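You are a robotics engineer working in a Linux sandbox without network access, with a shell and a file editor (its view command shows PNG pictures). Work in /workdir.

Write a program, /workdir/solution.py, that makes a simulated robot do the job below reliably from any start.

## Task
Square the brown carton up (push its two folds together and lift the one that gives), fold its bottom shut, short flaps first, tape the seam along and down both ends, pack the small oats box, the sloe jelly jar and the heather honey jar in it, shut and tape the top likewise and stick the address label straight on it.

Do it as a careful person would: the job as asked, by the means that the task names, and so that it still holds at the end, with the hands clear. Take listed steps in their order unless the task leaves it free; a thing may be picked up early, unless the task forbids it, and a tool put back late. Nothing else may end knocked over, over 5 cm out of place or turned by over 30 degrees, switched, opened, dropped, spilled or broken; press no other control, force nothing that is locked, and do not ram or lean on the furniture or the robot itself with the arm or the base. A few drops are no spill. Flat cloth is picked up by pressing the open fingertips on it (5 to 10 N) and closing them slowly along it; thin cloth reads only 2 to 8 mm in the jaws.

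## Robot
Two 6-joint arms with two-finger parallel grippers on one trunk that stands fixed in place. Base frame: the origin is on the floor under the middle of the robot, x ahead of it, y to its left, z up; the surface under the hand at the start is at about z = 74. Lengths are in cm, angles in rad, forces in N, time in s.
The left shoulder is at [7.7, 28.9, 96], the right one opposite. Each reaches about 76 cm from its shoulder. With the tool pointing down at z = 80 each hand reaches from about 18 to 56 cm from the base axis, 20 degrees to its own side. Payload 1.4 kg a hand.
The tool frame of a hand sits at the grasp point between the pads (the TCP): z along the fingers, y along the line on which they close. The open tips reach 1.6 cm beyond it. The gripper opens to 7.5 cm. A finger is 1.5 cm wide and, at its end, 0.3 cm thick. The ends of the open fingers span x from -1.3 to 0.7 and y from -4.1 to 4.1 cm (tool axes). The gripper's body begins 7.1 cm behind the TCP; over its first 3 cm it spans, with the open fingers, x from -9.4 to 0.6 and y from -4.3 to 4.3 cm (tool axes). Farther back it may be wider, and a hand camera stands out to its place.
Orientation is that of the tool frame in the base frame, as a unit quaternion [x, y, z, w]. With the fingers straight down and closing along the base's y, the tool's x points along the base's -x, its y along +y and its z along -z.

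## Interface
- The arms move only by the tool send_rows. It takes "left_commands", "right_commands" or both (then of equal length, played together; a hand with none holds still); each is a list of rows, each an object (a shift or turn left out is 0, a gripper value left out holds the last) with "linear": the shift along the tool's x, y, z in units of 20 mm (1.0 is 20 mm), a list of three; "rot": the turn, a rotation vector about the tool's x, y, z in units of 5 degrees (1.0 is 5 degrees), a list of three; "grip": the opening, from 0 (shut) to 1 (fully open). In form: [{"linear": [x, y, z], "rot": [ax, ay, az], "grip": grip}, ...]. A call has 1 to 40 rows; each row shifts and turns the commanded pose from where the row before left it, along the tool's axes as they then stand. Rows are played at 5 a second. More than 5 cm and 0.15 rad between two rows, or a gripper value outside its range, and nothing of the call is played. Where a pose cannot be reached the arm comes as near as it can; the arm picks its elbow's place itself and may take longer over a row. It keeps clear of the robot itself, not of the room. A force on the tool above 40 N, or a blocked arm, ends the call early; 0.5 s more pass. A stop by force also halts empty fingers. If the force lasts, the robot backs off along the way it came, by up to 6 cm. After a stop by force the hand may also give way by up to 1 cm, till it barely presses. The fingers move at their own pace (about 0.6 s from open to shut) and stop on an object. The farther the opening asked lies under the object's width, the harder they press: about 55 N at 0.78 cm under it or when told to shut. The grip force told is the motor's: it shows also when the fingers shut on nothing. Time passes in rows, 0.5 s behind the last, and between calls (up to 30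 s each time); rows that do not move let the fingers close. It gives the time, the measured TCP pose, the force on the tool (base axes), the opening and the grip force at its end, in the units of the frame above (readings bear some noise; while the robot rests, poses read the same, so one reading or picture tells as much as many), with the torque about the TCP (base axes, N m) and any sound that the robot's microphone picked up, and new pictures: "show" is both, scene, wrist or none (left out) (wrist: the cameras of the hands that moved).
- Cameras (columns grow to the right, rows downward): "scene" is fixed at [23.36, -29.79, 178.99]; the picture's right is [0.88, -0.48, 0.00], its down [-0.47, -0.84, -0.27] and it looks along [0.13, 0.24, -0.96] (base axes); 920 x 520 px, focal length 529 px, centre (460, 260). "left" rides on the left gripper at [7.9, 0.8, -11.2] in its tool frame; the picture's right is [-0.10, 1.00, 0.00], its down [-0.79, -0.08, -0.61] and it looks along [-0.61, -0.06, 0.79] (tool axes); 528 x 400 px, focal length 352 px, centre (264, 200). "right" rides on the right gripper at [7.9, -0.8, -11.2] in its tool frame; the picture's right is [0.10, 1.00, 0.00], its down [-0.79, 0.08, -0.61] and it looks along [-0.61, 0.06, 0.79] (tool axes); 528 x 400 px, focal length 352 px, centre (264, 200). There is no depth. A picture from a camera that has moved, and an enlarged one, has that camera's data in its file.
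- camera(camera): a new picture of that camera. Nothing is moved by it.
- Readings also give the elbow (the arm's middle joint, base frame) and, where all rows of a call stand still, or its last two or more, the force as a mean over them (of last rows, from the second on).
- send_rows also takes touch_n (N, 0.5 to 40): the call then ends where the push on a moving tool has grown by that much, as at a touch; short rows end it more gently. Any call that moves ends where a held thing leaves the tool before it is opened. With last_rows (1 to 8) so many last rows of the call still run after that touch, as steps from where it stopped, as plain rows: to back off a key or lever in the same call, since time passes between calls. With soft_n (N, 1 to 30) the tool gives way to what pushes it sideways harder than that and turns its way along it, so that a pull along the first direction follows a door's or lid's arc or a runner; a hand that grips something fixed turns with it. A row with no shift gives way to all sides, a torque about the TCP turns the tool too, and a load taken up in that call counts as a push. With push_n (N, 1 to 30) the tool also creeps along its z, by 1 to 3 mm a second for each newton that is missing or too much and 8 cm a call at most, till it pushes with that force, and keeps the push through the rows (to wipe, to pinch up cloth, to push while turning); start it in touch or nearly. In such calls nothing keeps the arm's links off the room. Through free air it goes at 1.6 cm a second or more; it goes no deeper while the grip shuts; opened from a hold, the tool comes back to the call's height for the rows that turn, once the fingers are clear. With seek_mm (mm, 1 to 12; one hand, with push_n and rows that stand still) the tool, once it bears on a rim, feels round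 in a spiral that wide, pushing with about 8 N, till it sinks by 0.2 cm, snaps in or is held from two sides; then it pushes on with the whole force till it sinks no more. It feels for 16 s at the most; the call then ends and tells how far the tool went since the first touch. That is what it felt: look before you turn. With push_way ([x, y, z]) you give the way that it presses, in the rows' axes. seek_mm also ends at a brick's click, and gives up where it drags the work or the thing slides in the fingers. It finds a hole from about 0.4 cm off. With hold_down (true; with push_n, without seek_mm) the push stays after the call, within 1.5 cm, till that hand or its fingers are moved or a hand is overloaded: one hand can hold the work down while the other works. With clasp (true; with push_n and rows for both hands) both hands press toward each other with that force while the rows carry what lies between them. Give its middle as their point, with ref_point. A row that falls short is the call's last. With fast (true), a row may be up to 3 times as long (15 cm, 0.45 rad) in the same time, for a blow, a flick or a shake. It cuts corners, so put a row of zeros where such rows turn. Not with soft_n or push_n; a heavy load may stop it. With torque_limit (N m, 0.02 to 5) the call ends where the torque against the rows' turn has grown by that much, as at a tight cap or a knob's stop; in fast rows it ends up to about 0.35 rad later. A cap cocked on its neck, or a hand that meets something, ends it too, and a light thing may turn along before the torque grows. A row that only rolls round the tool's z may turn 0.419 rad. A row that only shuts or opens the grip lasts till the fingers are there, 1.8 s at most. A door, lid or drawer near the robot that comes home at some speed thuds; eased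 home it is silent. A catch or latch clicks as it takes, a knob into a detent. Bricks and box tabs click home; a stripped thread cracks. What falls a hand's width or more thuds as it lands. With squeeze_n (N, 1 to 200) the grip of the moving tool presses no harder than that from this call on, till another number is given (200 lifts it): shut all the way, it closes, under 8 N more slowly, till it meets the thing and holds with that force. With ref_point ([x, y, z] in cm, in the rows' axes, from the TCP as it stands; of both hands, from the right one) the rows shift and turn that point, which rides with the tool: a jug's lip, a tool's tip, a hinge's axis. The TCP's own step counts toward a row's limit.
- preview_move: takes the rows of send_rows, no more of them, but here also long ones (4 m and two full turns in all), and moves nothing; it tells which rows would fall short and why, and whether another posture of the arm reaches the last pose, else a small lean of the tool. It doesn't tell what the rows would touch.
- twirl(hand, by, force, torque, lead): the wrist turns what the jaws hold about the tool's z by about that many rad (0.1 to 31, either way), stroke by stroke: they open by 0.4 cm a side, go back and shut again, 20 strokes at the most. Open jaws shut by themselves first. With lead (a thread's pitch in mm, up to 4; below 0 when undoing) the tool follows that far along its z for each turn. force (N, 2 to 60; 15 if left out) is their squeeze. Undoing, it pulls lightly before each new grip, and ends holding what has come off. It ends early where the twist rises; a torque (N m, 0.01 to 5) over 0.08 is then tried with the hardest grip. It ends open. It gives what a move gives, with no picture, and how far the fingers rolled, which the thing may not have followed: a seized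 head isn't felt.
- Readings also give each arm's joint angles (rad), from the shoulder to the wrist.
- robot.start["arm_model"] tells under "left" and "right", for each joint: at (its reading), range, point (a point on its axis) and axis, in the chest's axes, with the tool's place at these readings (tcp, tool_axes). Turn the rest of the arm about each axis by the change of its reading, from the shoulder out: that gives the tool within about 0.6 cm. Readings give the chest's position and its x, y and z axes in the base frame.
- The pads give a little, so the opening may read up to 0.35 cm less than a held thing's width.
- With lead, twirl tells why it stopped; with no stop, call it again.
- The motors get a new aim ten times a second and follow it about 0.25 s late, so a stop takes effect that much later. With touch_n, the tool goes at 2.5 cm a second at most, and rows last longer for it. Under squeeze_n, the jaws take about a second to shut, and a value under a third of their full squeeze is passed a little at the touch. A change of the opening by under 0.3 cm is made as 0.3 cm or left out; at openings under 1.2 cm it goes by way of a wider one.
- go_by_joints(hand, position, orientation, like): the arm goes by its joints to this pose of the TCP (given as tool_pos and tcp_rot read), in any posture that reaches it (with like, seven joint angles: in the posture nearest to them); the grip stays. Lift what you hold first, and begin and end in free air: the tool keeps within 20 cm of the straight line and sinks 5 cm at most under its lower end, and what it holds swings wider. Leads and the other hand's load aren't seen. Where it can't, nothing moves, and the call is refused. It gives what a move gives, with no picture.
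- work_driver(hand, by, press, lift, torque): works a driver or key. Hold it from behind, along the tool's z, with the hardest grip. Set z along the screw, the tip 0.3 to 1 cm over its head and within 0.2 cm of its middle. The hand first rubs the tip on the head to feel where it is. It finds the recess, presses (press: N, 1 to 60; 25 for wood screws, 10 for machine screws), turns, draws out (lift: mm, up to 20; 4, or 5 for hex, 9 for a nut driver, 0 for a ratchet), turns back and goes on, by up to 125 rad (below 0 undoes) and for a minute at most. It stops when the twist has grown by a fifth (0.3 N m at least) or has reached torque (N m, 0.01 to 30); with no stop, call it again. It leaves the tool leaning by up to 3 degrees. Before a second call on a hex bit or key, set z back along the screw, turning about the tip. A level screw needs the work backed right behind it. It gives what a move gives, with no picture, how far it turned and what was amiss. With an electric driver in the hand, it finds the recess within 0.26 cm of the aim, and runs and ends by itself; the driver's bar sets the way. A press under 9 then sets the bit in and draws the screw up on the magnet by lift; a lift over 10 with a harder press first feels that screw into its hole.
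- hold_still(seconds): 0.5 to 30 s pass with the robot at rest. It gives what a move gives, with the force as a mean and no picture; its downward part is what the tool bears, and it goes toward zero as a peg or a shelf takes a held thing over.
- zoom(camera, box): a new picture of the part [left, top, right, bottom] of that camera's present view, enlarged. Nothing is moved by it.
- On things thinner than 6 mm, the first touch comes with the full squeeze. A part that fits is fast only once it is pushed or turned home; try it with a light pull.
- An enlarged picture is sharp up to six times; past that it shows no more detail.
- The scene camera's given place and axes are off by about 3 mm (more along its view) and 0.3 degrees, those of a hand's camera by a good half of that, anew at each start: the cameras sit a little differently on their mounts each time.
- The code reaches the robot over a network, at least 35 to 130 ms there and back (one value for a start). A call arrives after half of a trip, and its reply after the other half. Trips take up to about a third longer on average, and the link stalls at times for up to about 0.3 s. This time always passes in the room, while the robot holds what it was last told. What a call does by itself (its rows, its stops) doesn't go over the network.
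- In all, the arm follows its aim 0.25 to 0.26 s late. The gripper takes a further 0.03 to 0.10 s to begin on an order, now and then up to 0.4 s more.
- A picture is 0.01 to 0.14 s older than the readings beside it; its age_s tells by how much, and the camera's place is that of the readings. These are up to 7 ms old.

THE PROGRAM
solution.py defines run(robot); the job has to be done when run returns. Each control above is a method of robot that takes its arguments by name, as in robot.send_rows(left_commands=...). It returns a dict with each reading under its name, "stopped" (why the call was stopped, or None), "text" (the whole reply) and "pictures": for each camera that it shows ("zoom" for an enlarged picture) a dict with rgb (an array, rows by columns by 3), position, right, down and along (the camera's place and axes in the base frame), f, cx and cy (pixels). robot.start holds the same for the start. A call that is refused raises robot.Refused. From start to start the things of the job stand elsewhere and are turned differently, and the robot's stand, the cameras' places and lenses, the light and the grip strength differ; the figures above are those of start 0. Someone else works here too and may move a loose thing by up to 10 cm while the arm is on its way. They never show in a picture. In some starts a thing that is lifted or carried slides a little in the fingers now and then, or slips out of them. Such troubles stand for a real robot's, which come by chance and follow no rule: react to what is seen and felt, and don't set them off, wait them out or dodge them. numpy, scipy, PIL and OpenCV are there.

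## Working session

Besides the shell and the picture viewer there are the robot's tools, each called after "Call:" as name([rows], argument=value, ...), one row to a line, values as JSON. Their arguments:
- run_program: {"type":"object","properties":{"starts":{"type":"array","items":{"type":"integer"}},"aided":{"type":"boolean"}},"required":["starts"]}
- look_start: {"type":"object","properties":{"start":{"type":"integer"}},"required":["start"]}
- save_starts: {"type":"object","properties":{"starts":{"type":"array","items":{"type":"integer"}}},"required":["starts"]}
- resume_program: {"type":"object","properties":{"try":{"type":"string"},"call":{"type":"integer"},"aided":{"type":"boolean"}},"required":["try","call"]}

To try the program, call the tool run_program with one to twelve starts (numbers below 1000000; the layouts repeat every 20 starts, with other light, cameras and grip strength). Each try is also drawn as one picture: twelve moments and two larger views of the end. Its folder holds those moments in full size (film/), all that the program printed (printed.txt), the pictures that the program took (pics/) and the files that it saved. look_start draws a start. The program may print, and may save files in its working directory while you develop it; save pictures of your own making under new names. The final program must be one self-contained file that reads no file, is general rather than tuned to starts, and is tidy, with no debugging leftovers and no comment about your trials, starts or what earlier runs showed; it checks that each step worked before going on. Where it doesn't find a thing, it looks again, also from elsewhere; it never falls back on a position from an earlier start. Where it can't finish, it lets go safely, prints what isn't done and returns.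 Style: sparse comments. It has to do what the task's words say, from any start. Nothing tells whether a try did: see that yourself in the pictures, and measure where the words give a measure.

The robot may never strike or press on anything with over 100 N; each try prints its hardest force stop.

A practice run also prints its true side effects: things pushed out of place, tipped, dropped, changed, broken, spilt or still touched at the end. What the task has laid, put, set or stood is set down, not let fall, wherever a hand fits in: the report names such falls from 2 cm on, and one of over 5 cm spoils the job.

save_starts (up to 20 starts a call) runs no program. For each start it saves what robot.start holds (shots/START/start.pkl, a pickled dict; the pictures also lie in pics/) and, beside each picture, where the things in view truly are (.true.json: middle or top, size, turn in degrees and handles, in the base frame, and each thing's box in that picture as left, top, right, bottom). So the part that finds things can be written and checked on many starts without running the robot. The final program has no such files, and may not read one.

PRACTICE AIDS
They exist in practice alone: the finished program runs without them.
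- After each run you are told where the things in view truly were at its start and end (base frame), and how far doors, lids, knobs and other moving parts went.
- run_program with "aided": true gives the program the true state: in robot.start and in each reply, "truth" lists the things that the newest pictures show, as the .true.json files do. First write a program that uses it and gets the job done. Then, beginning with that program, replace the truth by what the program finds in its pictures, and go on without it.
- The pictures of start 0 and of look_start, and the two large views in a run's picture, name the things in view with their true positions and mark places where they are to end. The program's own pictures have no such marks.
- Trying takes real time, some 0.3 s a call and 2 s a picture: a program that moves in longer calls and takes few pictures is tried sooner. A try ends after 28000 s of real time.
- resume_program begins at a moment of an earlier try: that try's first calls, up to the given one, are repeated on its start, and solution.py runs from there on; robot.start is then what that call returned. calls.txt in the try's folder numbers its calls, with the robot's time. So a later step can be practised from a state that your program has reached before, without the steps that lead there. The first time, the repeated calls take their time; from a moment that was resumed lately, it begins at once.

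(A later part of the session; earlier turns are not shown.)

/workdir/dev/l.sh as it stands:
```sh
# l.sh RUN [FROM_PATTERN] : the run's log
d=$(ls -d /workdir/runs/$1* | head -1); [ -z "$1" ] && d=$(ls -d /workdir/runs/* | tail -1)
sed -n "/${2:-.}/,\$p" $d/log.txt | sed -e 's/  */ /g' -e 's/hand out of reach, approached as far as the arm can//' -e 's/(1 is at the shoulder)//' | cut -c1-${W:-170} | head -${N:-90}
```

```bash
cd /workdir/dev && cat s_job.py s_pack.py s_carry.py
```

```text
# ---------------------------------------------------------------- the job

def half_turned(carton):
    across = lambda flaps: {name: flaps[ACROSS[name]] for name in HINGE}
    return Carton(carton.T @ pose(R=turn(Z, math.pi)), carton.angle, across(carton.flaps), across(carton.lower))


class Job(Labeller):
    def attempt(self, step, *given, tries=6):
        """Does a step till it tells that it has worked."""
        for self.round in range(tries):
            print(f'== {step.__name__} {given} t{self.last["time"]:.0f}')  #D
            try:
                if step(*given):
                    return
                reason = "it did not work"
            except Amiss as error:
                reason = str(error)
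                print('   AMISS', reason[:100])  #D
                self.recover()
        raise Failed(reason)

    def recover(self):
        """Frees the hands and takes them back, to see how things stand."""
        for _ in range(3):
            try:
                for hand in SIDE:
                    if self.held[hand] and self.width(hand) < LOADS[self.held[hand][0]][1] - 1:
                        name, hold = self.held[hand]
                        lost = self.at(hand) @ inv(hold)
                        self.unload(hand)
                        self.note(name, vec(*lost[:2, 3], azimuth(lost[:3, 0])))
                free = [h for h in SIDE if not self.held[h]]
                if free:
                    self.play({h: [self.at(h)] * 2 for h in free}, {h: min(OPENING, self.width(h) + 1.5) for h in free})
                self.rise(5)
                for hand in set(SIDE) - set(free):
                    self.put(hand, self.homes[self.held[hand][0]])
                return self.park()
            except Amiss:
                continue

    def prepare(self):
        self.look(bend=0.01)
        for name in GOODS if self.round else ():
            self.find(name, "left")
        self.bench, self.dock = self.site(38, -13), self.site(35, -9)
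        print('   sites', self.bench, self.dock, self.edge, self.end)  #D
        return self.make_room(self.flat_spot(self.fixed()))

    def open_up(self):
        self.look(shear=0.1, bend=0.02)
        for effort in (1.1, 1.6):
            place = self.carton.angle < 0.35 and self.flat_spot(self.around(), effort)
            if place and place is not self.carton:
                self.drag(place)
        if self.carton.angle < 0.35:
            self.push_open(NOTCHES[self.round % len(NOTCHES)])
        return self.carton.angle > 0.35

    def raise_tube(self):
        before = self.look(shear=0.15, bend=0.05)
        if before.u[2] < 0.9:
            self.stand_up(standing(self.bench, FACING, STILTS, before.angle))
            self.look(shear=0.15)
        return self.carton.u[2] > 0.9

    def square(self):
        self.look(shear=0.15)
        self.slack = 0.15
        self.shear(standing(self.bench, FACING, STILTS))
        self.park()
        return abs(self.look(shear=0.15).angle - math.pi / 2) < 0.15

    def look_at_flaps(self, hands=SIDE, **choices):
        """Looks which of these angles the flaps are nearest to."""
        return self.look(*(self.carton.but(**dict(zip(choices, np.radians(angles)))) for angles in itertools.product(*choices.values())), hands=hands, bend=0.25)

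    def shut_short(self):
        """On the bottom one hand holds the light carton while the other folds; the goods weigh it down for the top."""
        if self.round == 0:
            self.upright = ["right", "left"]
        c = self.look_at_flaps(**{h: (deg(self.carton.flaps[h]), 30, 60) for h in self.upright if self.round})
        if self.round or self.packed or max(c.flaps["front"], c.flaps["back"]) > rad(4):
            self.spread()
            self.look()
        for hands in [["left", "right"]] if self.packed else [[h] for h in self.upright]:
            done = self.rake({h: 112 if self.packed and h == "right" else 165 for h in hands}, None if self.packed else OTHER[hands[0]])
            self.upright = [h for h in self.upright if h not in done]
            self.park()
            if done != hands:
                return False
            self.look(bend=0.2)
        return True

    def shut_long(self):
        """Long flaps that have been down once spring up only half way, and need no more than pressing."""
        if self.round:
            self.look_at_flaps(**dict.fromkeys(LONG_FLAPS, (12, 50, 90)))
        if min(self.carton.flaps[name] for name in LONG_FLAPS) < rad(43):
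            self.fold_long()
            self.lift_off("left")
            self.hold_shut()
            self.lift_off("right")
        else:
            self.hold_shut()
        self.park("right")
        self.look(hands=["right"], bend=0.02)
        if self.round < 2 and any(self.stands_up(name) for name in LONG_FLAPS):
            raise Amiss("a long flap is not down")
        self.slack = 0.03
        return self.tape()

    def tape(self):
        self.take_gun()
        self.stroke()
        self.put_gun()
        self.park("right", facing=self.carton.a)
        self.look(bend=0.05)
        return self.taped()

    def swing_to(self, yaw, place):
        """Turns the carton on the table, stroke by stroke."""
        left = wrap(yaw - azimuth(self.carton.a) - 0.5) + 0.5
        for _ in range(10):
            if abs(left) < 0.15 and math.dist(self.carton.o[:2], place) < 4:
                return
            before = azimuth(self.carton.a)
            self.spin(place, left / math.ceil(abs(left) / 1.15))
            left -= wrap(azimuth(self.carton.a) - before)
        raise Amiss("the carton does not turn")

    def turn_round(self):
        self.look(bend=0.05)
        self.swing_to(FACING + math.pi, self.bench)
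        self.carton = half_turned(self.carton)
        return True

    def tape_other_end(self):
        self.park()
        self.look(bend=0.05)
        self.hold_shut()
        return self.tape()

    def lay_over(self):
        if self.look(bend=0.02).u[2] > 0.5:
            self.tumble(self.bench)
            self.look(bend=0.02)
        c = self.carton
        if c.u[2] < 0.5:
            self.carton = Carton(lying(c.o, azimuth(c.a), math.pi / 2).T, lower=c.flaps)
        return c.u[2] < 0.5

    def set_upright(self):
        if self.look(bend=0.05).u[2] < 0.5:
            self.tumble(self.dock)
            self.look(bend=0.05)
        return self.carton.u[2] > 0.5

    def widen(self):
        self.look()
        self.flare()
        self.carton = self.carton.but(left=-0.45, right=-0.45)
        self.park()
        seen = self.look(bend=0.25)
        self.carton = seen.but(front=0, back=0, left=-0.45, right=-0.45)
        return max(seen.flaps[h] for h in SIDE) < -0.1

    def pack(self, name):
        self.stow(name)
        self.packed.append(name)
        return True

    def label(self):
        self.park()
        self.look(bend=0.01)
        self.take_label()
        self.lay_label()
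        x = self.label_on_top()
        if x is None or abs(x[2]) > 0.2:
            raise Failed("it does not lie straight on the top")
        return True

    def look_round(self):
        self.survey()
        self.homes, self.packed = dict(self.places), []
        return True

    def steps(self):
        end = lambda which: [(f"fold the {which}'s short flaps", self.shut_short), (f"fold and tape the {which}'s long flaps", self.shut_long),
                             ("turn the carton round", self.turn_round), (f"tape the {which} down its other end", self.tape_other_end)]
        return [("find the things", self.look_round), ("make room", self.prepare), ("open the carton", self.open_up), ("stand it up", self.raise_tube),
                ("square it", self.square), *end("bottom"), ("lay it on its side", self.lay_over), ("stand it on its bottom", self.set_upright),
                ("bend its flaps out", self.widen), *[(f"pack the {name}", self.pack, name) for name in GOODS], *end("top"), ("stick the label on", self.label)]


# ---------------------------------------------------------------- packing

BERTHS = {"oats": (1.5, 4.2), "sloe": (6.6, -3.4), "honey": (-0.4, -3.4)}
FLOOR = -4.5


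def stowing(carton, name, blocks):
    """For the best holds that get the thing to its berth: the cost, and the berth with the lean that keeps the hand off the flaps."""
    (a, b), found = BERTHS[name], []
    for tilt in (0, -8, -16, -24, -32):
        variants, hold = [], holding(name, tilt)
        for lean in (6, 9, 12, 15, 18):
            berth = carton.T @ pose((a, b, FLOOR + GOODS[name][1] / 2 * math.sin(rad(lean))), turn(X, math.copysign(rad(lean), b)))
            variants.append((lean / 60, [berth @ pose(d * Z) @ hold for d in (0, 3, 6)], berth))
        room, (cost, _, berth) = pick("left", variants, blocks + carton.blocks(), opening=5.0)
        found.append((abs(tilt) / 90 + cost + 1 - room, hold, berth))
    return [f for f in found if f[0] < min(f[0] for f in found) + 0.4]


def any_hold(name, rolls=(0, 8, -8, 15, -15)):
    return [(abs(tilt) / 40 + abs(roll) / 10, holding(name, tilt, roll)) for tilt in (0, -16, 16, -32, 30, -45) for roll in rolls]


class Packer(Turner):
    def in_way(self, name, x, swept, carton):
        """By how much a thing at x lacks room: from the carton's way, or for the hand that is to pack it."""
        lack = 1.5 - clearance(swept, [block(*part) for part in lay(x, LOOKS[name][3])])
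        if lack > 0:
            return lack
        holds = [(cost, hold) for cost, hold, _ in self.holds[name]]
        return 1.0 - self.grasp("left", name, x, holds, self.around(name) + carton.blocks())[0]

    def fetch(self, name, cramped):
        """Draws a box that lies too far off to where the hand has more room to take it, if there is such a place."""
        x, blocks = self.places[name], self.around(name) + self.carton.blocks()
        ways = []
        for far, k in itertools.product(np.arange(6, 25, 1.5), np.radians(np.arange(140, 221, 10))):
            places = [x + s * far * heading(k) for s in np.linspace(0, 1, 4)]
            room = min(clearance(np.column_stack([apply(on_table(p), OATS[:, :3]), OATS[:, 3]]), blocks) for p in places[1:])
            if room > 0:
                ways.append((min(room, self.grasp("left", name, places[-1], any_hold(name, [0]), blocks)[0]) - far / 30, places))
        room, places = max(ways, key=lambda way: way[0], default=(cramped, None))
        if room < cramped + 0.7:
            return False
        out = unit(places[0] - places[-1])
        hook = out * (1.2 + min(GOODS[name][:2] / 2 / np.abs(turn(Z, -x[2]) @ out + 1e-6)[:2])) + (TABLE + GOODS[name][2] - 0.3) * Z
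        variants = [(tilt / 30, [tip(p * [1, 1, 0] + hook, turn(Z, rad(yaw)) @ turn(Y, -rad(tilt)) @ DOWN @ turn(Z, rad(roll))) for p in places])
                    for yaw in range(-60, 31, 10) for tilt in (40, 50, 56, 62, 68) for roll in (90, -90)]
        room, (_, way) = pick("left", variants, blocks)
        print('   fetch', places[-1], max(w[0] for w in ways), round(room, 1), way[0][:3,:3].round(2).tolist())  #D
        self.travel(left=ease("left", backed(way[0], 0, 3)), grips=SHUT)
        self.settle("left", ease("left", backed(way[0], 0, 3)), tries=1)
        self.slide("left", way, 4.5)
        self.find(name, "left", places[-1])
        return True

    def make_room(self, flat):
        """Sets goods aside that are in the way of the work, or where they could not be packed from."""
        carton = standing(self.dock, FACING, UPRIGHT).but(left=-0.5, right=-0.5)
        self.holds = {name: stowing(carton, name, self.fixed()) for name in GOODS}
        swept = [flat.but(blend(self.carton.T, flat.T, s)).cloud() for s in (0.3, 0.65, 1)] if flat is not self.carton else []
        swept += [balls("left", opening_hands(flat, self.fixed(), self.edge)[1])[:-LINKS]]
        swept += [vec((*p, TABLE + 4, 15)) for p in (self.bench, self.dock, (self.bench + flat.wall("front")[0][:2]) / 2)]
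        swept = np.vstack(swept)
        for name in sorted(GOODS, key=lambda name: -self.places[name][1]):
            x = self.places[name]
            if self.in_way(name, x, swept, carton) <= 0:
                continue
            places = [vec(*p) for p in itertools.product(np.arange(max(22, self.edge + 5), 62, 2.5), np.arange(5, self.end - 4, 2.5))]
            room, _, hold = self.grasp("left", name, x, any_hold(name, (0, 8, -8)) if name == "oats" else any_hold(name), self.around(name) + self.carton.blocks())
            if room < -0.3 and name == "oats" and self.fetch(name, room):
                return False
            for p in sorted(places, key=lambda p: math.dist(p, x[:2]) + math.dist(p, (34, 24))):
                if clearance(vec((*p, TABLE + 3, 7.0)), self.around(name) + self.carton.blocks()) < 0:
                    continue
                turns = [vec(*p, k) for k in np.radians(np.arange(-180, 180, 20))]
                room, (_, _, goal) = pick("left", [(abs(solve("left", on_table(t) @ hold)[0][5]), [on_table(t) @ hold], t) for t in turns], self.around(name), opening=OPENING)
                if room > 1 and self.in_way(name, goal, swept, carton) <= 0:
                    print('   move', name, x, goal)  #D
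                    self.take("left", name, [(0, hold)])
                    self.put("left", goal)
                    break
            else: print('   ! no place for', name)  #D
        return True

    def stow(self, name):
        options = stowing(self.carton, name, self.around(name))
        self.take("left", name, [(cost, hold) for cost, hold, _ in options])
        cost, hold, berth = next(o for o in options if o[1] is self.held["left"][1])
        berth = inv(self.carton.T) @ berth
        down = lambda shift, hold: [ease("left", self.carton.T @ pose(shift) @ berth @ pose(d * Z) @ hold, inv(hold)[:3, 3]) for d in (18.5, 14, 10, 7, 3, 0)]
        self.travel(left=down(0 * Z, hold)[0])
        print('   stow', name, round(cost, 1))  #D
        for a, b in ((0, 0), (-0.8, 0.6), (0.8, 0.6), (-1.5, -0.6)):
            hold = self.check_hold("left")
            self.look(hands=["right"], loose=1.0, bend=0.02)
            way = down(vec(a, b * np.sign(berth[1, 3]), 0), hold)
            self.go("left", [self.bearing("left", W) for W in way[:4]], speed=8)
            for now, then in zip(way[3:], way[4:]):
                self.settle("left", now, tries=1)
                self.go("left", then @ inv(now) @ self.aim["left"], speed=5)
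            self.shift("left", -0.7 * Z, speed=4)
            short = self.at("left")[2, 3] - way[-1][2, 3]
            print('   short of the floor', round(short, 2), self.miss('left', way[-1]))  #D
            if PEEK: self.peek()  #D
            if short < 1.0:
                self.go("left", self.at("left"), grip=self.width("left") + 1.3, rest=2)
                self.unload("left")
                return self.go("left", way[-2:0:-1], speed=10)
            self.go("left", [self.bearing("left", W) for W in way[-2::-1]], speed=10)
        raise Amiss(f"the {name} does not go down into the carton")


# ---------------------------------------------------------------- carrying things

GOODS = {"oats": vec(9, 5, 3.6), "sloe": vec(5.2, 5.2, 6.2), "honey": vec(5.2, 5.2, 6.2)}
ROLLER, WHEEL, WEIGHT = vec(22.9, -3.35, 2.9), 1.25, vec(11, 1, 2.9)
GRIP = pose((4.5, 0, 2.0), axes(vec(math.sin(rad(18)), 0, -math.cos(rad(18))), x=X))
GUN = vec((-4.5, 0, 2.9, 1.7), (-1.5, 0, 2.9, 1.7), (12.8, 2.6, 2.9, 3.0),
          *[(12.8 + 3.3 * math.cos(a), 2.6 + 3.3 * math.sin(a), w, 2.1) for a in np.radians(np.arange(0, 360, 45)) for w in (1.7, 4.1)],
          *[(u, v, w, 1.3) for u, v in ((23.2, -3.35), (20.5, -1.5), (18, -2.5)) for w in (1.2, 4.6)])
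OATS, POT = vec(*[(x, y, 1.8, 2.0) for x in (-2.9, 0, 2.9) for y in (-0.8, 0.8)]), vec((0, 0, 2.2, 2.7), (0, 0, 4.0, 2.7))
# The balls that a thing fills, its width in the jaws, the squeeze, its weight and where that acts.
LOADS = {"oats": (OATS, 5.0, 15, 1.5, 1.8 * Z), "sloe": (POT, 4.9, 25, 1.5, 3 * Z), "honey": (POT, 4.9, 25, 1.5, 3 * Z), "gun": (GUN, 2.4, 200, 5.0, WEIGHT)}


def holding(name, tilt, roll=0):
    """The tool's pose in the frame of one of the goods."""
    return tip((0, 0, GOODS[name][2] - 2.3), turn(X, rad(roll)) @ turn(Y, rad(tilt)) @ DOWN, vec(-0.5, 0, 1.4))


def turns_of(name):
    return [pose(R=turn(Z, rad(k))) for k in {"oats": (0, 180), "gun": (0,)}.get(name, range(0, 360, 15))]


class Carrier(Folder):
    def grasp(self, hand, name, x, holds, blocks):
        """Of (cost, hold) pairs, the best for the thing at x: its room, its turn about the thing and the hold."""
        variants = []
        for (cost, hold), spin in itertools.product(holds, turns_of(name)):
            T = on_table(x) @ spin @ hold
            variants.append((cost + abs(solve(hand, T)[0][5]) / 4, [T, backed(T, 3.5, 1.5)], spin, hold))
        room, (_, _, spin, hold) = pick(hand, variants, blocks, opening=OPENING if name in GOODS else 6.0)
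        return room, spin, hold

    def bear(self, hand, name, hold):
        cloud, _, _, weight, centre = LOADS[name]
        self.held[hand] = name, hold
        self.load[hand], self.weight[hand] = np.column_stack([apply(inv(hold), cloud[:, :3]), cloud[:, 3]]), [(weight * Z, apply(inv(hold), centre))]

    def unload(self, hand):
        self.held[hand], self.load[hand], self.weight[hand] = None, (), ()

    def take(self, hand, name, holds, true_hold=None):
        """Picks a thing up. A `true_hold` is what the shutting jaws turn it to."""
        _, width, squeeze, _, _ = LOADS[name]
        for _ in range(4):
            before = self.places[name]
            room, spin, hold = self.grasp(hand, name, before, holds, self.around(name) + self.carton.blocks())
            print('   take', name, round(room, 1))  #D
            self.travel(**{hand: ease(hand, backed(on_table(before) @ spin @ hold, 4, 3))}, grips={hand: OPENING})
            self.find(name, hand)
            x = self.places[name]
            x[2] = before[2] + (wrap(x[2] - before[2], math.pi if name == "oats" else 2 * math.pi) if len(turns_of(name)) < 3 else 0)
            if math.dist(x[:2], before[:2]) < 2 and abs(x[2] - before[2]) < 0.2:
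                break
        else:
            raise Amiss(f"the {name} does not lie still")
        T = on_table(x) @ spin @ hold
        self.go(hand, ease(hand, backed(T, 3.5, 1.5)), speed=10)
        self.settle(hand, ease(hand, backed(T, 3.5, 1.5)), tries=1)
        self.go(hand, pose(T[:3, 3] - backed(T, 3.2, 1.3)[:3, 3]) @ self.aim[hand], speed=8)
        self.settle(hand, T)
        self.jaws(hand, 0, squeeze_n=squeeze)
        show(self, 'gripped', (hand,))  #D
        if abs(self.width(hand) - width) > 0.8:
            raise Amiss(f"the {name} is not in the jaws")
        self.taken = self.at(hand)
        self.bear(hand, name, hold if true_hold is None else true_hold)
        del self.things[name], self.places[name]
        self.go(hand, [self.bearing(hand, T), self.bearing(hand, ease(hand, backed(T, 0, 5)))], speed=8)

    def check_hold(self, hand):
        """Sees how the thing sits in the jaws now."""
        name, hold = self.held[hand]
        layer, parts = LOOKS[name][:2]
        views, tool = [self.view(hand)], self.at(hand)
        if name == "gun":
            layer, parts = "brown", HANDLE + disc((12.8, 2.6, 2.9), 10.7, 4.8) + slab(ROLLER, (2.4, 2.4, 4.8))
            views += self.views_of(apply(tool @ inv(hold), ROLLER), 36, [OTHER[hand]])
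        slid = lambda x: pose(x[:3], Rotation.from_rotvec(x[3:]).as_matrix()) @ inv(hold)
        x, doubt, share = fit(views, lambda x: [(tool @ slid(x) @ frame, size) for frame, size in parts], np.zeros(6),
                              (1.3, 0.25, 0.8, 0.025, 0.12 if name == "gun" else 0.08, 0.025), layer, (2.5, 2, 1.2, 0.7, 0.4))
        print('   in hand', name, x[:3], np.degrees(x[3:]).round(1), round(share, 2))  #D
        if share > 0.25:
            self.bear(hand, name, inv(slid(x)))
        return self.held[hand][1]

    def put(self, hand, x):
        """Sets what the hand holds down on the table."""
        name, hold = self.held[hand]
        self.travel(**{hand: ease(hand, backed(on_table(x) @ hold, 0, 7))})
        T = ease(hand, on_table(x) @ self.check_hold(hand))
        self.go(hand, self.bearing(hand, backed(T, 0, 1.5)), speed=7)
        self.settle(hand, backed(T, 0, 1.5), tries=1)
        self.shift(hand, -1.8 * Z, speed=4)
        self.go(hand, backed(T, 0, -0.3), speed=4)
        self.jaws(hand, min(OPENING, self.width(hand) + 3))
        self.unload(hand)
        self.note(name, vec(*x))
        self.go(hand, ease(hand, backed(T, 4, 3)), speed=10)
        self.find(name, hand)
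```

```bash
cd /workdir/dev && N=30 W=200 ./l.sh 135_start84 prepare; cat s_look.py
```

```text
== prepare () t34
 look#19 slr [0.87] d0.08 o[ 39.4 -30.2 74.6] yaw-79 th2 err[ 0.4 -0. ] 1 th-1 flaps 0 0 0 nan / -0 -0 -0 0
 sites [ 38. -13.] [35. -9.] 14.0 35.5
 place 0.4 [ 38. -15.] -72 False
 move oats [22.82 12.4 1.99] [32. 20. 0.35]
 take oats -0.2
 found oats k0 0.62 true[22.5 12.3 75.8] yaw-65.0 tilt0 err[0.3 0.6] -1
 ! stop 46.7 stopped in row 1 (left hand): the force on the tool passed its limit at 48 N (the readings are from after the []
 AMISS stopped in row 1 (left hand): the force on the tool passed its limit at 48 N (the readings are from 
== prepare () t54
 look#24 slr [0.79] d0.05 o[ 39.4 -30.2 74.6] yaw-79 th2 err[0.4 0. ] 0 th-1 flaps 0 0 0 -0 / 0 -0 0 0
 found oats k1 0.67 true[22.5 12.3 75.8] yaw-65.0 tilt0 err[0.3 0.5] -0
 found sloe k0 0.45 true[34.3 1.7 77.1] yaw155.0 tilt0 err[0.3 0.6] 0
 found honey k0 0.43 true[20.8 -5.6 77.1] yaw-68.0 tilt0 err[0.2 0. ] 0
 sites [ 38. -13.] [35. -9.] 14.0 35.5
 place 0.4 [ 38. -15.] -72 False
 move oats [22.78 12.76 2. ] [27. 17.5 -1.05]
 take oats -0.2
 found oats k0 0.62 true[22.5 12.3 75.8] yaw-65.0 tilt0 err[0.2 0.5] -1
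 ! stop 65.8 stopped in row 1 (left hand): the force on the tool passed its limit at 50 N (the readings are from after the []
 AMISS stopped in row 1 (left hand): the force on the tool passed its limit at 50 N (the readings are from 
== prepare () t72
 look#36 slr [0.79] d0.05 o[ 39.4 -30.2 74.6] yaw-79 th2 err[ 0.4 -0. ] 0 th-0 flaps 0 0 0 -0 / 0 -0 0 0
 found oats k1 0.64 true[22.5 12.3 75.8] yaw-65.0 tilt0 err[0.3 0.4] -0
 found sloe k0 0.45 true[34.2 1.7 77.1] yaw155.0 tilt0 err[0.4 0.6] 0
 found honey k0 0.43 true[20.8 -5.6 77.1] yaw-68.0 tilt0 err[0.2 0. ] 0
 sites [ 38. -13.] [35. -9.] 14.0 35.5
 place 0.4 [ 38. -15.] -72 False
 move oats [22.84 12.71 2. ] [27. 17.5 -1.05]
 take oats -0.1


# ---------------------------------------------------------------- looking about

UNSEEN = [block(pose((55, -20, TABLE)), (80, 150, 20)), block(pose((75, -20, TABLE)), (50, 150, 56))]
HOME = vec(0.56, 0.3, 1.5, 1.31, 1.56, 0.56)
SKEW_SPREAD = np.r_[np.radians([0.7, 1, 1.3, 2, 1.2, 4]), 0.6, 0.6, 0.5]


def carried(pic, T):
    return {**pic, "position": apply(T, pic["position"]), **{key: T[:3, :3] @ pic[key] for key in ("right", "down", "along")}}


def skewed(hand, p):
    """Joint offsets p[:6], with the foot moved so that the tool at home is off by p[6:]."""
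    moved = chain(hand, HOME, np.r_[p[:6], 0, 0, 0])[0] - chain(hand, HOME, AS_READ)[0]
    return np.r_[p[:6], p[6:] - moved[:3, 3]]


def vantages(hand, target, distances, slopes):
    """Poses, with their joint readings, that have the target in the free part of the hand's picture."""
    eye, camera = mount(hand)
    for slope, around, roll in itertools.product(np.radians(slopes), *[np.radians(np.arange(0, 360, 20))] * 2):
        back = heading(around) * math.cos(slope) + Z * math.sin(slope)
        R = axes(-back, x=heading(roll)) @ turn(X, -0.27) @ camera.T
        for distance in distances:
            T = tip(target + distance * back, R, eye)
            q, room = solve(hand, T)
            if room > 0.12 and q[0] > -1.2:
                yield T, q


def hidden(eye, points, cloud):
    """The share of the points that the balls hide from this eye."""
    rays, centres = points - eye, cloud[:, :3] - eye
    along = rays @ centres.T / np.linalg.norm(rays, axis=1)[:, None]
    return ((centres ** 2).sum(1) - along ** 2 < (cloud[:, 3] + 1.5) ** 2).any(1).mean()


def varied(carton, x):
    rise = SHORT * (math.sin(x[3]) - math.sin(carton.angle)) * carton.b[2]
    return Carton(pose(carton.o + vec(x[0], x[1], rise), turn(Z, x[2]) @ carton.T[:3, :3]), x[3], zip(HINGE, x[4:]), carton.lower)


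def track(views, guess, loose=2.0, shear=0.03, bend=0.15):
    """The carton as the views show it, the share of its outline that was met and its doubt in cm."""
    start = vec(0, 0, 0, guess.angle, *guess.flaps.values())
    x, doubt, share = fit(views, lambda x: varied(guess, x).panels().values(), start, [loose, loose, loose / 15, shear] + [bend] * 4, "brown",
                          (1.5 * loose, loose, 1.2, 0.7, 0.4))
    return varied(guess, x), share, max(doubt[:4] * (1, 1, 11, 7))


def hunt(views, guess, count=4):
    """The places and turns on the table at which the most of this carton would be brown in the views."""
    points = np.unique((guess.cloud()[:, :3] - guess.o).round(), axis=0)[::2]
    places, found = guess.o + vec(*itertools.product(*[np.arange(-24, 25, 2)] * 2, [0])), []
    for k in np.radians(np.arange(-84, 91, 12)):
        p, score = places[:, None] + points @ turn(Z, k).T, 0
        for view in views:
            uv = np.nan_to_num(project(view.pic, p))
            score += (view.clear(uv, (p - view.eye) @ view.pic["along"]) * (view.read("brown", uv) - 0.6)).mean(1)
        found.append((score.max(), guess.but(pose(places[score.argmax()], turn(Z, k) @ guess.T[:3, :3]))))
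    return [carton for _, carton in sorted(found, key=lambda f: -f[0])[:count]]


class Seer(Mover):
    def __init__(self, robot):
        super().__init__(robot)
        self.grey, self.places, self.rim, self.maybe, self.slack = {}, {}, [], [], 0.03
        self.scene = robot.start["pictures"]["scene"]

    def view(self, camera, box=None, pic=None):
        pic = pic or self.picture(camera, box)
        if camera not in self.grey:
            self.grey[camera] = table_colour([pic, self.robot.start["pictures"][camera]])
        grown = lambda cloud, by: cloud + vec(0, 0, 0, by)
        hiding = np.vstack([grown(self.cloud(h)[:2 * len(FINGER)], 0.35) if h == camera else grown(self.cloud(h), 1.3) for h in SIDE])
        if camera in SIDE:
            pic = carried(pic, self.at(camera) @ inv(self.reading(camera)))
        view = View(pic, self.grey[camera], hiding)
        view.hide([BODY])
        view.hide(self.rim, 0, 99)
        view.hand = camera if camera in SIDE else None
        if view.hand:
            view.tool, view.q = self.at(camera), solve(camera, self.at(camera))[0]
            view.cover[300:] = 0
        return view

    def views_of(self, target, span, hands=SIDE):
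        """An enlarged scene picture round the target, and one of each hand that has it before its camera."""
        views, size = [], vec(*self.scene["rgb"].shape[1::-1])
        middle = project(self.scene, target)
        half = size / size[1] * min(size[1], self.scene["f"] * span / ((target - self.scene["position"]) @ self.scene["along"])) / 2
        if (np.abs(middle - size / 2) < size / 2 + 10).all():
            middle = np.clip(middle, half, size - half)
            views.append(self.view("scene", [*(middle - half), *(middle + half)]))
        for hand in hands:
            eye, camera = mount(hand)
            x, y, z = camera.T @ (apply(inv(self.at(hand)), target) - eye)
            if 8 < z < 60 and abs(x) < 0.75 * z + span / 8 and abs(y + 0.15 * z) < 0.42 * z + span / 8:
                views.append(self.view(hand))
        return views

    def vantage(self, hand, target, distances, price, other, slopes=(85, 70, 55, 42)):
        blocks = self.around() + (self.carton.blocks() if self.carton else [])
        variants = [(price(T, q), T) for T, q in vantages(hand, target, distances, slopes)]
        for _, T in sorted(variants, key=lambda v: v[0]):
            if margin(hand, T, blocks, self.width(hand), self.load[hand], other=other + vec(0, 0, 0, 3)) > 3:
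                return T
        return self.at(hand)

    def watch(self, targets, distances, shown, hands=SIDE):
        """Takes the hands to where each sees its target and hides little of the `shown` points from the scene camera."""
        at = {h: self.at(h) for h in SIDE}
        for h in hands:
            here = solve(h, at[h])[0]
            price = lambda T, q: 4 * hidden(self.scene["position"], shown, balls(h, T)) + 0.25 * np.linalg.norm(q - here) - SIDE[h] * (T[1, 3] - targets[h][1]) / 60
            at[h] = self.vantage(h, targets[h], distances, price, self.cloud(OTHER[h], at[OTHER[h]]))
        self.travel(**{h: at[h] for h in hands})

    def park(self, *hands, facing=None, clear=np.zeros((0, 4))):
        """Takes idle hands out of the way, to where they watch the carton, if need be from a given side."""
        carton, at = self.carton, {h: self.at(h) for h in SIDE}
        shown, work = carton.cloud()[::3, :3], np.array([[*carton.o[:2], TABLE + 20, 17]])
        for h in hands or SIDE:
            here = solve(h, at[h])[0]
            price = lambda T, q: (5 * hidden(self.scene["position"], shown, balls(h, T)) + 0.2 * np.linalg.norm(q - here) + 0.4 * abs(q[4] - 1.57)
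                                  + max(0, 26 - SIDE[h] * (T[1, 3] - carton.o[1])) / 8 + max(0, 6 - between(balls(h, T), work)) / 2
                                  + (0 if facing is None else 8 * max(0, 0.7 - unit(apply(T, mount(h)[0]) - carton.o) @ facing)))
            at[h] = self.vantage(h, carton.o, (36, 44, 52), price, np.vstack([self.cloud(OTHER[h], at[OTHER[h]]), clear]), (62, 48, 35, 24))
        self.travel(**{h: at[h] for h in hands or SIDE})

    def glance(self, *guesses, loose=2.0, **spreads):
        """The likeliest of these guesses at the carton, as seen from where the hands are; None if that is unclear."""
        guesses = guesses or [self.carton]
        self.views = self.views_of(guesses[0].o, 50)
        spreads = {"shear": self.slack, **spreads}
        found = [track(self.views, guess, loose, **spreads) for guess in guesses] if self.views else [(None, 0, 9)]
        carton, share, doubt = max(found, key=lambda f: f[1])
        self.report(carton, [f[1] for f in found], doubt)  #D
        return carton if share > 0.4 and doubt < 0.3 else None

    def look(self, *guesses, hands=SIDE, **spreads):
        """Finds the carton again, if need be from elsewhere and far from where it should be."""
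        guesses = guesses or self.maybe or [self.carton]
        if guesses is self.maybe:
            spreads["loose"] = 3.0
        found = self.glance(*guesses, **spreads)
        self.carton = found or guesses[0]
        if not found and hands:
            self.park(*hands)
            found = self.glance(*guesses, **spreads)
        if not found:
            views = [self.view(camera) for camera in ("scene", *SIDE)]
            starts = [start for guess in guesses for start in hunt(views, guess)]
            carton, share, doubt = max((track(views, start, **{**spreads, "loose": 3.0}) for start in starts), key=lambda f: f[1])
            print('   wide search', share, doubt)  #D
            found = self.glance(carton, **spreads) or (carton if share > 0.35 else None)
        if not found:
            raise Amiss("the carton is not where or as it should be")
        self.carton, self.maybe = found, []
        return found

    def approach(self, left=None, right=None, **how):
        """Travels to the carton, and makes sure that it still lies as it did."""
        self.travel(left, right, **how)
        before = self.carton
        seen = self.glance(loose=1.0, bend=0.05)
        if not seen and self.views and track(self.views, before, 0.3)[1] < 0.2:
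            raise Amiss("the carton has been moved")
        if seen:
            self.carton = before.but(seen.T, seen.angle)
            if np.abs(self.carton.cloud() - before.cloud()).max() > 2.2:
                raise Amiss("the carton has been moved")

    def find(self, name, hand, near=None):
        """Looks for a thing where it was, and then everywhere. The hand's own camera has the last word."""
        layer, parts = LOOKS[name][:2]
        near = self.places[name] if near is None else near
        target = vec(*near[:2], TABLE + 4)
        for k in range(4):
            if k:
                self.watch({hand: target}, (20 + 8 * k,), target[None], [hand])
            views = self.views_of(target, 40, [hand]) if k < 2 else [self.view(camera) for camera in ("scene", *SIDE)]
            for view in views:
                view.hide([part for other, x in self.places.items() if other != name for part in lay(x, LOOKS[other][3])], 0)
                view.hide([part for part in self.carton.panels().values() if part[0][2, 3] > TABLE + 3], 0)
            x = spot(views, name, [(c - 14, c + 14) for c in near[:2]] if k < 2 else EVERYWHERE) if views else None
            if x is not None:
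                for own in [v for v in views if v.hand == hand and k == 0 and name != "label"]:
                    finer, doubt, share = fit([own], lambda x: lay(x, parts), x, (1, 1, 0.1), layer, (1.2, 0.7, 0.4))
                    x = finer if share > 0.4 else x
                self.report_thing(name, x, k)  #D
                return self.note(name, x)
        raise Failed(f"the {name} was not found again")

    def note(self, name, x):
        self.places[name] = x
        self.things[name] = [block(frame, size, 2.4 if LOOKS[name][3] is JAR else 0) for frame, size in lay(x, LOOKS[name][3])]

    def calibrate(self, views, flat):
        """Looks at the flat carton from many postures, to learn how far the arms lie off their readings."""
        target, used = apply(on_table(flat), 7.5 * X), {h: [] for h in SIDE}
        for _ in range(5):
            at = {h: self.at(h) for h in SIDE}
            for h in SIDE:
                price = lambda T, q: 0.3 * np.linalg.norm(q - HOME) - min((np.linalg.norm((q - p) * (1.5, 1.5, 1.5, 1, 1, 0.6)) for p in used[h]), default=0)
                at[h] = self.vantage(h, target, (28, 36, 44), price, self.cloud(OTHER[h], at[OTHER[h]]))
                used[h].append(solve(h, at[h])[0])
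            self.travel(**at)
            views += [self.view(h) for h in SIDE]
        self.watch({h: target for h in SIDE}, (40, 48), np.array([frame[:3, 3] for frame, _ in lying(flat, flat[2], 0).panels().values()]))
        views += self.views_of(target, 55)
        skew = lambda x, h: skewed(h, x[3:12] if h == "left" else x[12:])
        warp = lambda x, v: v.tool @ inv(chain(v.hand, v.q, skew(x, v.hand))[0]) if v.hand else np.eye(4)
        x, doubt, share = fit(views, lambda x: lay(x, LOOKS["flat"][1]), np.r_[flat, np.zeros(18)], np.r_[1, 1, 0.1, SKEW_SPREAD, SKEW_SPREAD],
                              "brown", (6, 4, 3, 2, 1.2, 0.7, 0.4), warp=warp)
        print('   calibrated', share, np.degrees(x[3:9]).round(1), x[9:12], np.degrees(x[12:18]).round(1), x[18:])  #D
        for view in views:
            view.pic = carried(view.pic, inv(warp(x, view)))
            view.eye = view.pic["position"]
        aims = {h: as_read(h, self.aim[h]) for h in SIDE}
        SKEW.update({h: skew(x, h) for h in SIDE})
        self.aim = {h: as_true(h, aims[h]) for h in SIDE}
        return x[:3]

    def survey(self):
        self.things["unseen"] = UNSEEN
        table = vec(*itertools.product(range(25, 70, 8), range(-65, 30, 8), [TABLE]))
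        rounds = [{"left": vec(x, left, TABLE), "right": vec(x, right, TABLE)} for x, left, right in ((42, 15, -60), (58, 5, -35), (30, 20, -55), (55, 25, -65))]
        views, flat = [], None
        for targets in rounds:
            self.watch(targets, (40, 48), table)
            views += [self.view(camera) for camera in ("scene", *SIDE)]
            flat = spot([v for v in views if not v.hand], "flat")
            if flat is not None:
                break
        else:
            raise Failed("the flat carton was not found")
        flat = self.calibrate(views, flat)
        self.carton, fresh = lying(flat, flat[2], rad(2)), views
        for targets in rounds[1:] + [None]:
            for view in fresh:
                view.hide(lay(flat, LOOKS["flat"][1]) + [part for name, x in self.places.items() for part in lay(x, LOOKS[name][3])], 0.3)
            for name in ("leaflet", "label", "gun", *GOODS):
                x = None if name in self.places else spot(views, name, ((45, 90), (-70, 30)) if name == "leaflet" else EVERYWHERE)
                if x is not None:
                    self.note(name, x)
                    for view in views:
                        view.hide(lay(x, LOOKS[name][3]), 0.3)
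            missing = [name for name in ("leaflet", "label", "gun", *GOODS) if name not in self.places]
            if not missing or not targets:
                break
            self.watch(targets, (32, 40), table)
            fresh = [self.view(camera) for camera in ("scene", *SIDE)]
            views = views + fresh
        if set(missing) - {"leaflet"}:
            raise Failed("not found: " + ", ".join(missing))
        self.things["unseen"] = UNSEEN[1:] if missing else []
        near, left = table_edge(views, 0, np.arange(44, 11, -0.5)), table_edge(views, 1, np.arange(22, 60, 0.5))
        self.edge = near - 1.5 if near else 16.0
        self.rim = [(pose((self.edge + 0.7, y, TABLE - 2)), vec(3, 10, 4)) for y in range(-65, 40, 10)] if near else []
        self.end = left or max(self.places[name][1] for name in GOODS) + 3
```

```bash
cd /workdir && sed -n 20,45p runs/135_start84/calls.txt | cut -c1-220; cat dev/off.py dev/o3.py; grep -n "look#\|peek#" runs/135_start84/log.txt | head -5; ls runs/135_start84 runs/135_start84/pics | head -70 | tr '\n' ' '
```

```text
20 33.8 s send_rows
21 33.9 s zoom
22 34.0 s camera
23 34.1 s camera
24 37.2 s zoom
25 37.3 s camera
26 37.4 s camera
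27 41.6 s send_rows
28 41.7 s zoom
29 41.8 s camera
30 42.9 s send_rows
31 43.6 s send_rows
32 44.9 s send_rows
33 45.8 s send_rows
34 46.7 s send_rows
35 47.7 s send_rows
36 48.9 s send_rows
37 53.6 s send_rows
38 53.9 s zoom
39 54.0 s camera
40 54.1 s camera
41 54.3 s zoom
42 56.5 s send_rows
43 56.5 s zoom
44 56.7 s camera
45 56.8 s zoom
import glob,os,sys,pickle,time,json
SRC='kin rig body job see s_look s_open s_flaps s_carry s_tape s_pack s_label s_job dbg'.split()
exec(''.join(open(f'/workdir/dev/{f}.py').read() for f in SRC)); print=say
from PIL import Image
def load(f):
    p=json.load(open(f[:-4]+'.json')); p={k:(np.array(v) if isinstance(v,list) else v) for k,v in p.items()}
    p['rgb']=np.array(Image.open(f).convert('RGB')); return p
def save(im,name='z'): Image.fromarray(im).save(f'/workdir/pics/{name}.jpg',quality=88)
def rundir(r): return glob.glob('/workdir/runs/%s*'%(r if '_' in str(r) else '%03d_'%int(r)))[0]
def blank():
    j=Job.__new__(Job); j.things,j.places,j.held={}, {}, dict.fromkeys(SIDE); j.load,j.weight={h:() for h in SIDE},{h:() for h in SIDE}; return j
def layout(n):
    tr,edge,end=pickle.load(open('/workdir/dev/layouts.pkl','rb'))[n]
    j=blank(); j.edge,j.end=edge,end
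    for k,x in tr.items():
        if k=='flat': j.carton=lying(x,x[2],rad(2))
        else: j.note(k,x)
    return j
def at_ck(r,k):
    R=pickle.load(open(rundir(r)+f'/ck_{k}.pkl','rb')); j=blank(); j.__dict__.update(thaw(R['mem'])); SKEW.update(R['skew']); return j
def logged(r):
    d=rundir(r); L=pickle.load(open(d+'/log.pkl','rb'))
    fs=sorted(glob.glob(d+'/pics/*.png'),key=lambda f:int(os.path.basename(f).split('_')[0]))[-len(L):]
    return list(zip(fs,L))
def grid(ims,cols,w):
    h=int(w*ims[0].shape[0]/ims[0].shape[1]); ims=[cv2.resize(i,(w,h),interpolation=cv2.INTER_AREA) for i in ims]
    while len(ims)%cols: ims.append(0*ims[0])
    save(np.vstack([np.hstack(ims[i:i+cols]) for i in range(0,len(ims),cols)]))
def views_at(r, idx, j):
    LG=logged(r); out=[]
    for i in idx:
        f,l=LG[i-1]; SKEW.update(l['skew']); j.last=l['last']; out.append(j.view(l['cam'],pic=load(f)))
    return out
def overlay(view, parts, layer=None):
    im=view.pic['rgb'].copy() if layer is None else np.repeat((255*getattr(view,layer)).astype(np.uint8)[...,None],3,2)
    im=np.ascontiguousarray(im); _,_,uv,_,_=view.outline(*boxes(parts))
    for p in uv: cv2.circle(im,(int(p[0]),int(p[1])),2,(0,255,0),-1)
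    return cv2.resize(im,(528,400)) if im.shape[1]==528 else cv2.resize(im[:,116:804],(528,400))
exec(open('off.py').read())
r=sys.argv[1]; LG=logged(r)
ims=[np.array(Image.open(LG[int(i)-1][0]).convert('RGB')) for i in sys.argv[3:]]
ims=[im if im.shape[1]==528 else cv2.resize(im[:,116:804],(528,400),interpolation=cv2.INTER_AREA) if im.shape[1]==920 else cv2.resize(im,(528,400)) for im in ims]
grid(ims,int(sys.argv[2]),400)
6:   look#19 slr [0.87] d0.08 o[ 39.4 -30.2  74.6] yaw-79 th2 err[ 0.4 -0. ] 1 th-1 flaps 0 0 0 nan / -0 -0 -0 0
15:   look#24 slr [0.79] d0.05 o[ 39.4 -30.2  74.6] yaw-79 th2 err[0.4 0. ] 0 th-1 flaps 0 0 0 -0 / 0 -0 0 0
27:   look#36 slr [0.79] d0.05 o[ 39.4 -30.2  74.6] yaw-79 th2 err[ 0.4 -0. ] 0 th-0 flaps 0 0 0 -0 / 0 -0 0 0
39:   look#48 slr [0.74] d0.05 o[ 39.4 -30.2  74.6] yaw-79 th2 err[ 0.4 -0.1] 0 th-1 flaps 0 0 0 -0 / 0 -0 0 0
runs/135_start84: calls.txt ck_0.pkl ck_1.pkl film film.png log.pkl log.txt pics printed.txt solution.py  runs/135_start84/pics: 000_left.json 000_left.png 000_right.json 000_right.png 000_scene.json 000_scene.png 002_scene.json 002_scene.png 003_left.json 003_left.png 004_right.json 004_right.png 006_left.json 006_left.png 007_right.json 007_right.png 010_left.json 010_left.png 011_right.json 011_right.png 014_left.json 014_left.png 015_right.json 015_right.png 018_left.json 018_left.png 019_right.json 019_right.png 022_left.json 022_left.png 023_right.json 023_right.png 025_zoom.json 025_zoom.png 026_left.json 026_left.png 027_right.json 027_right.png 028_zoom.json 028_zoom.png 030_left.json 030_left.png 031_right.json 031_right.png 033_zoom.json 033_zoom.png 034_left.json 034_left.png 045_zoom.json 045_zoom.png 046_left.json 046_left.png 048_right.json 048_right.png 049_zoom.json 049_zoom.png 051_zoom.json 
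```

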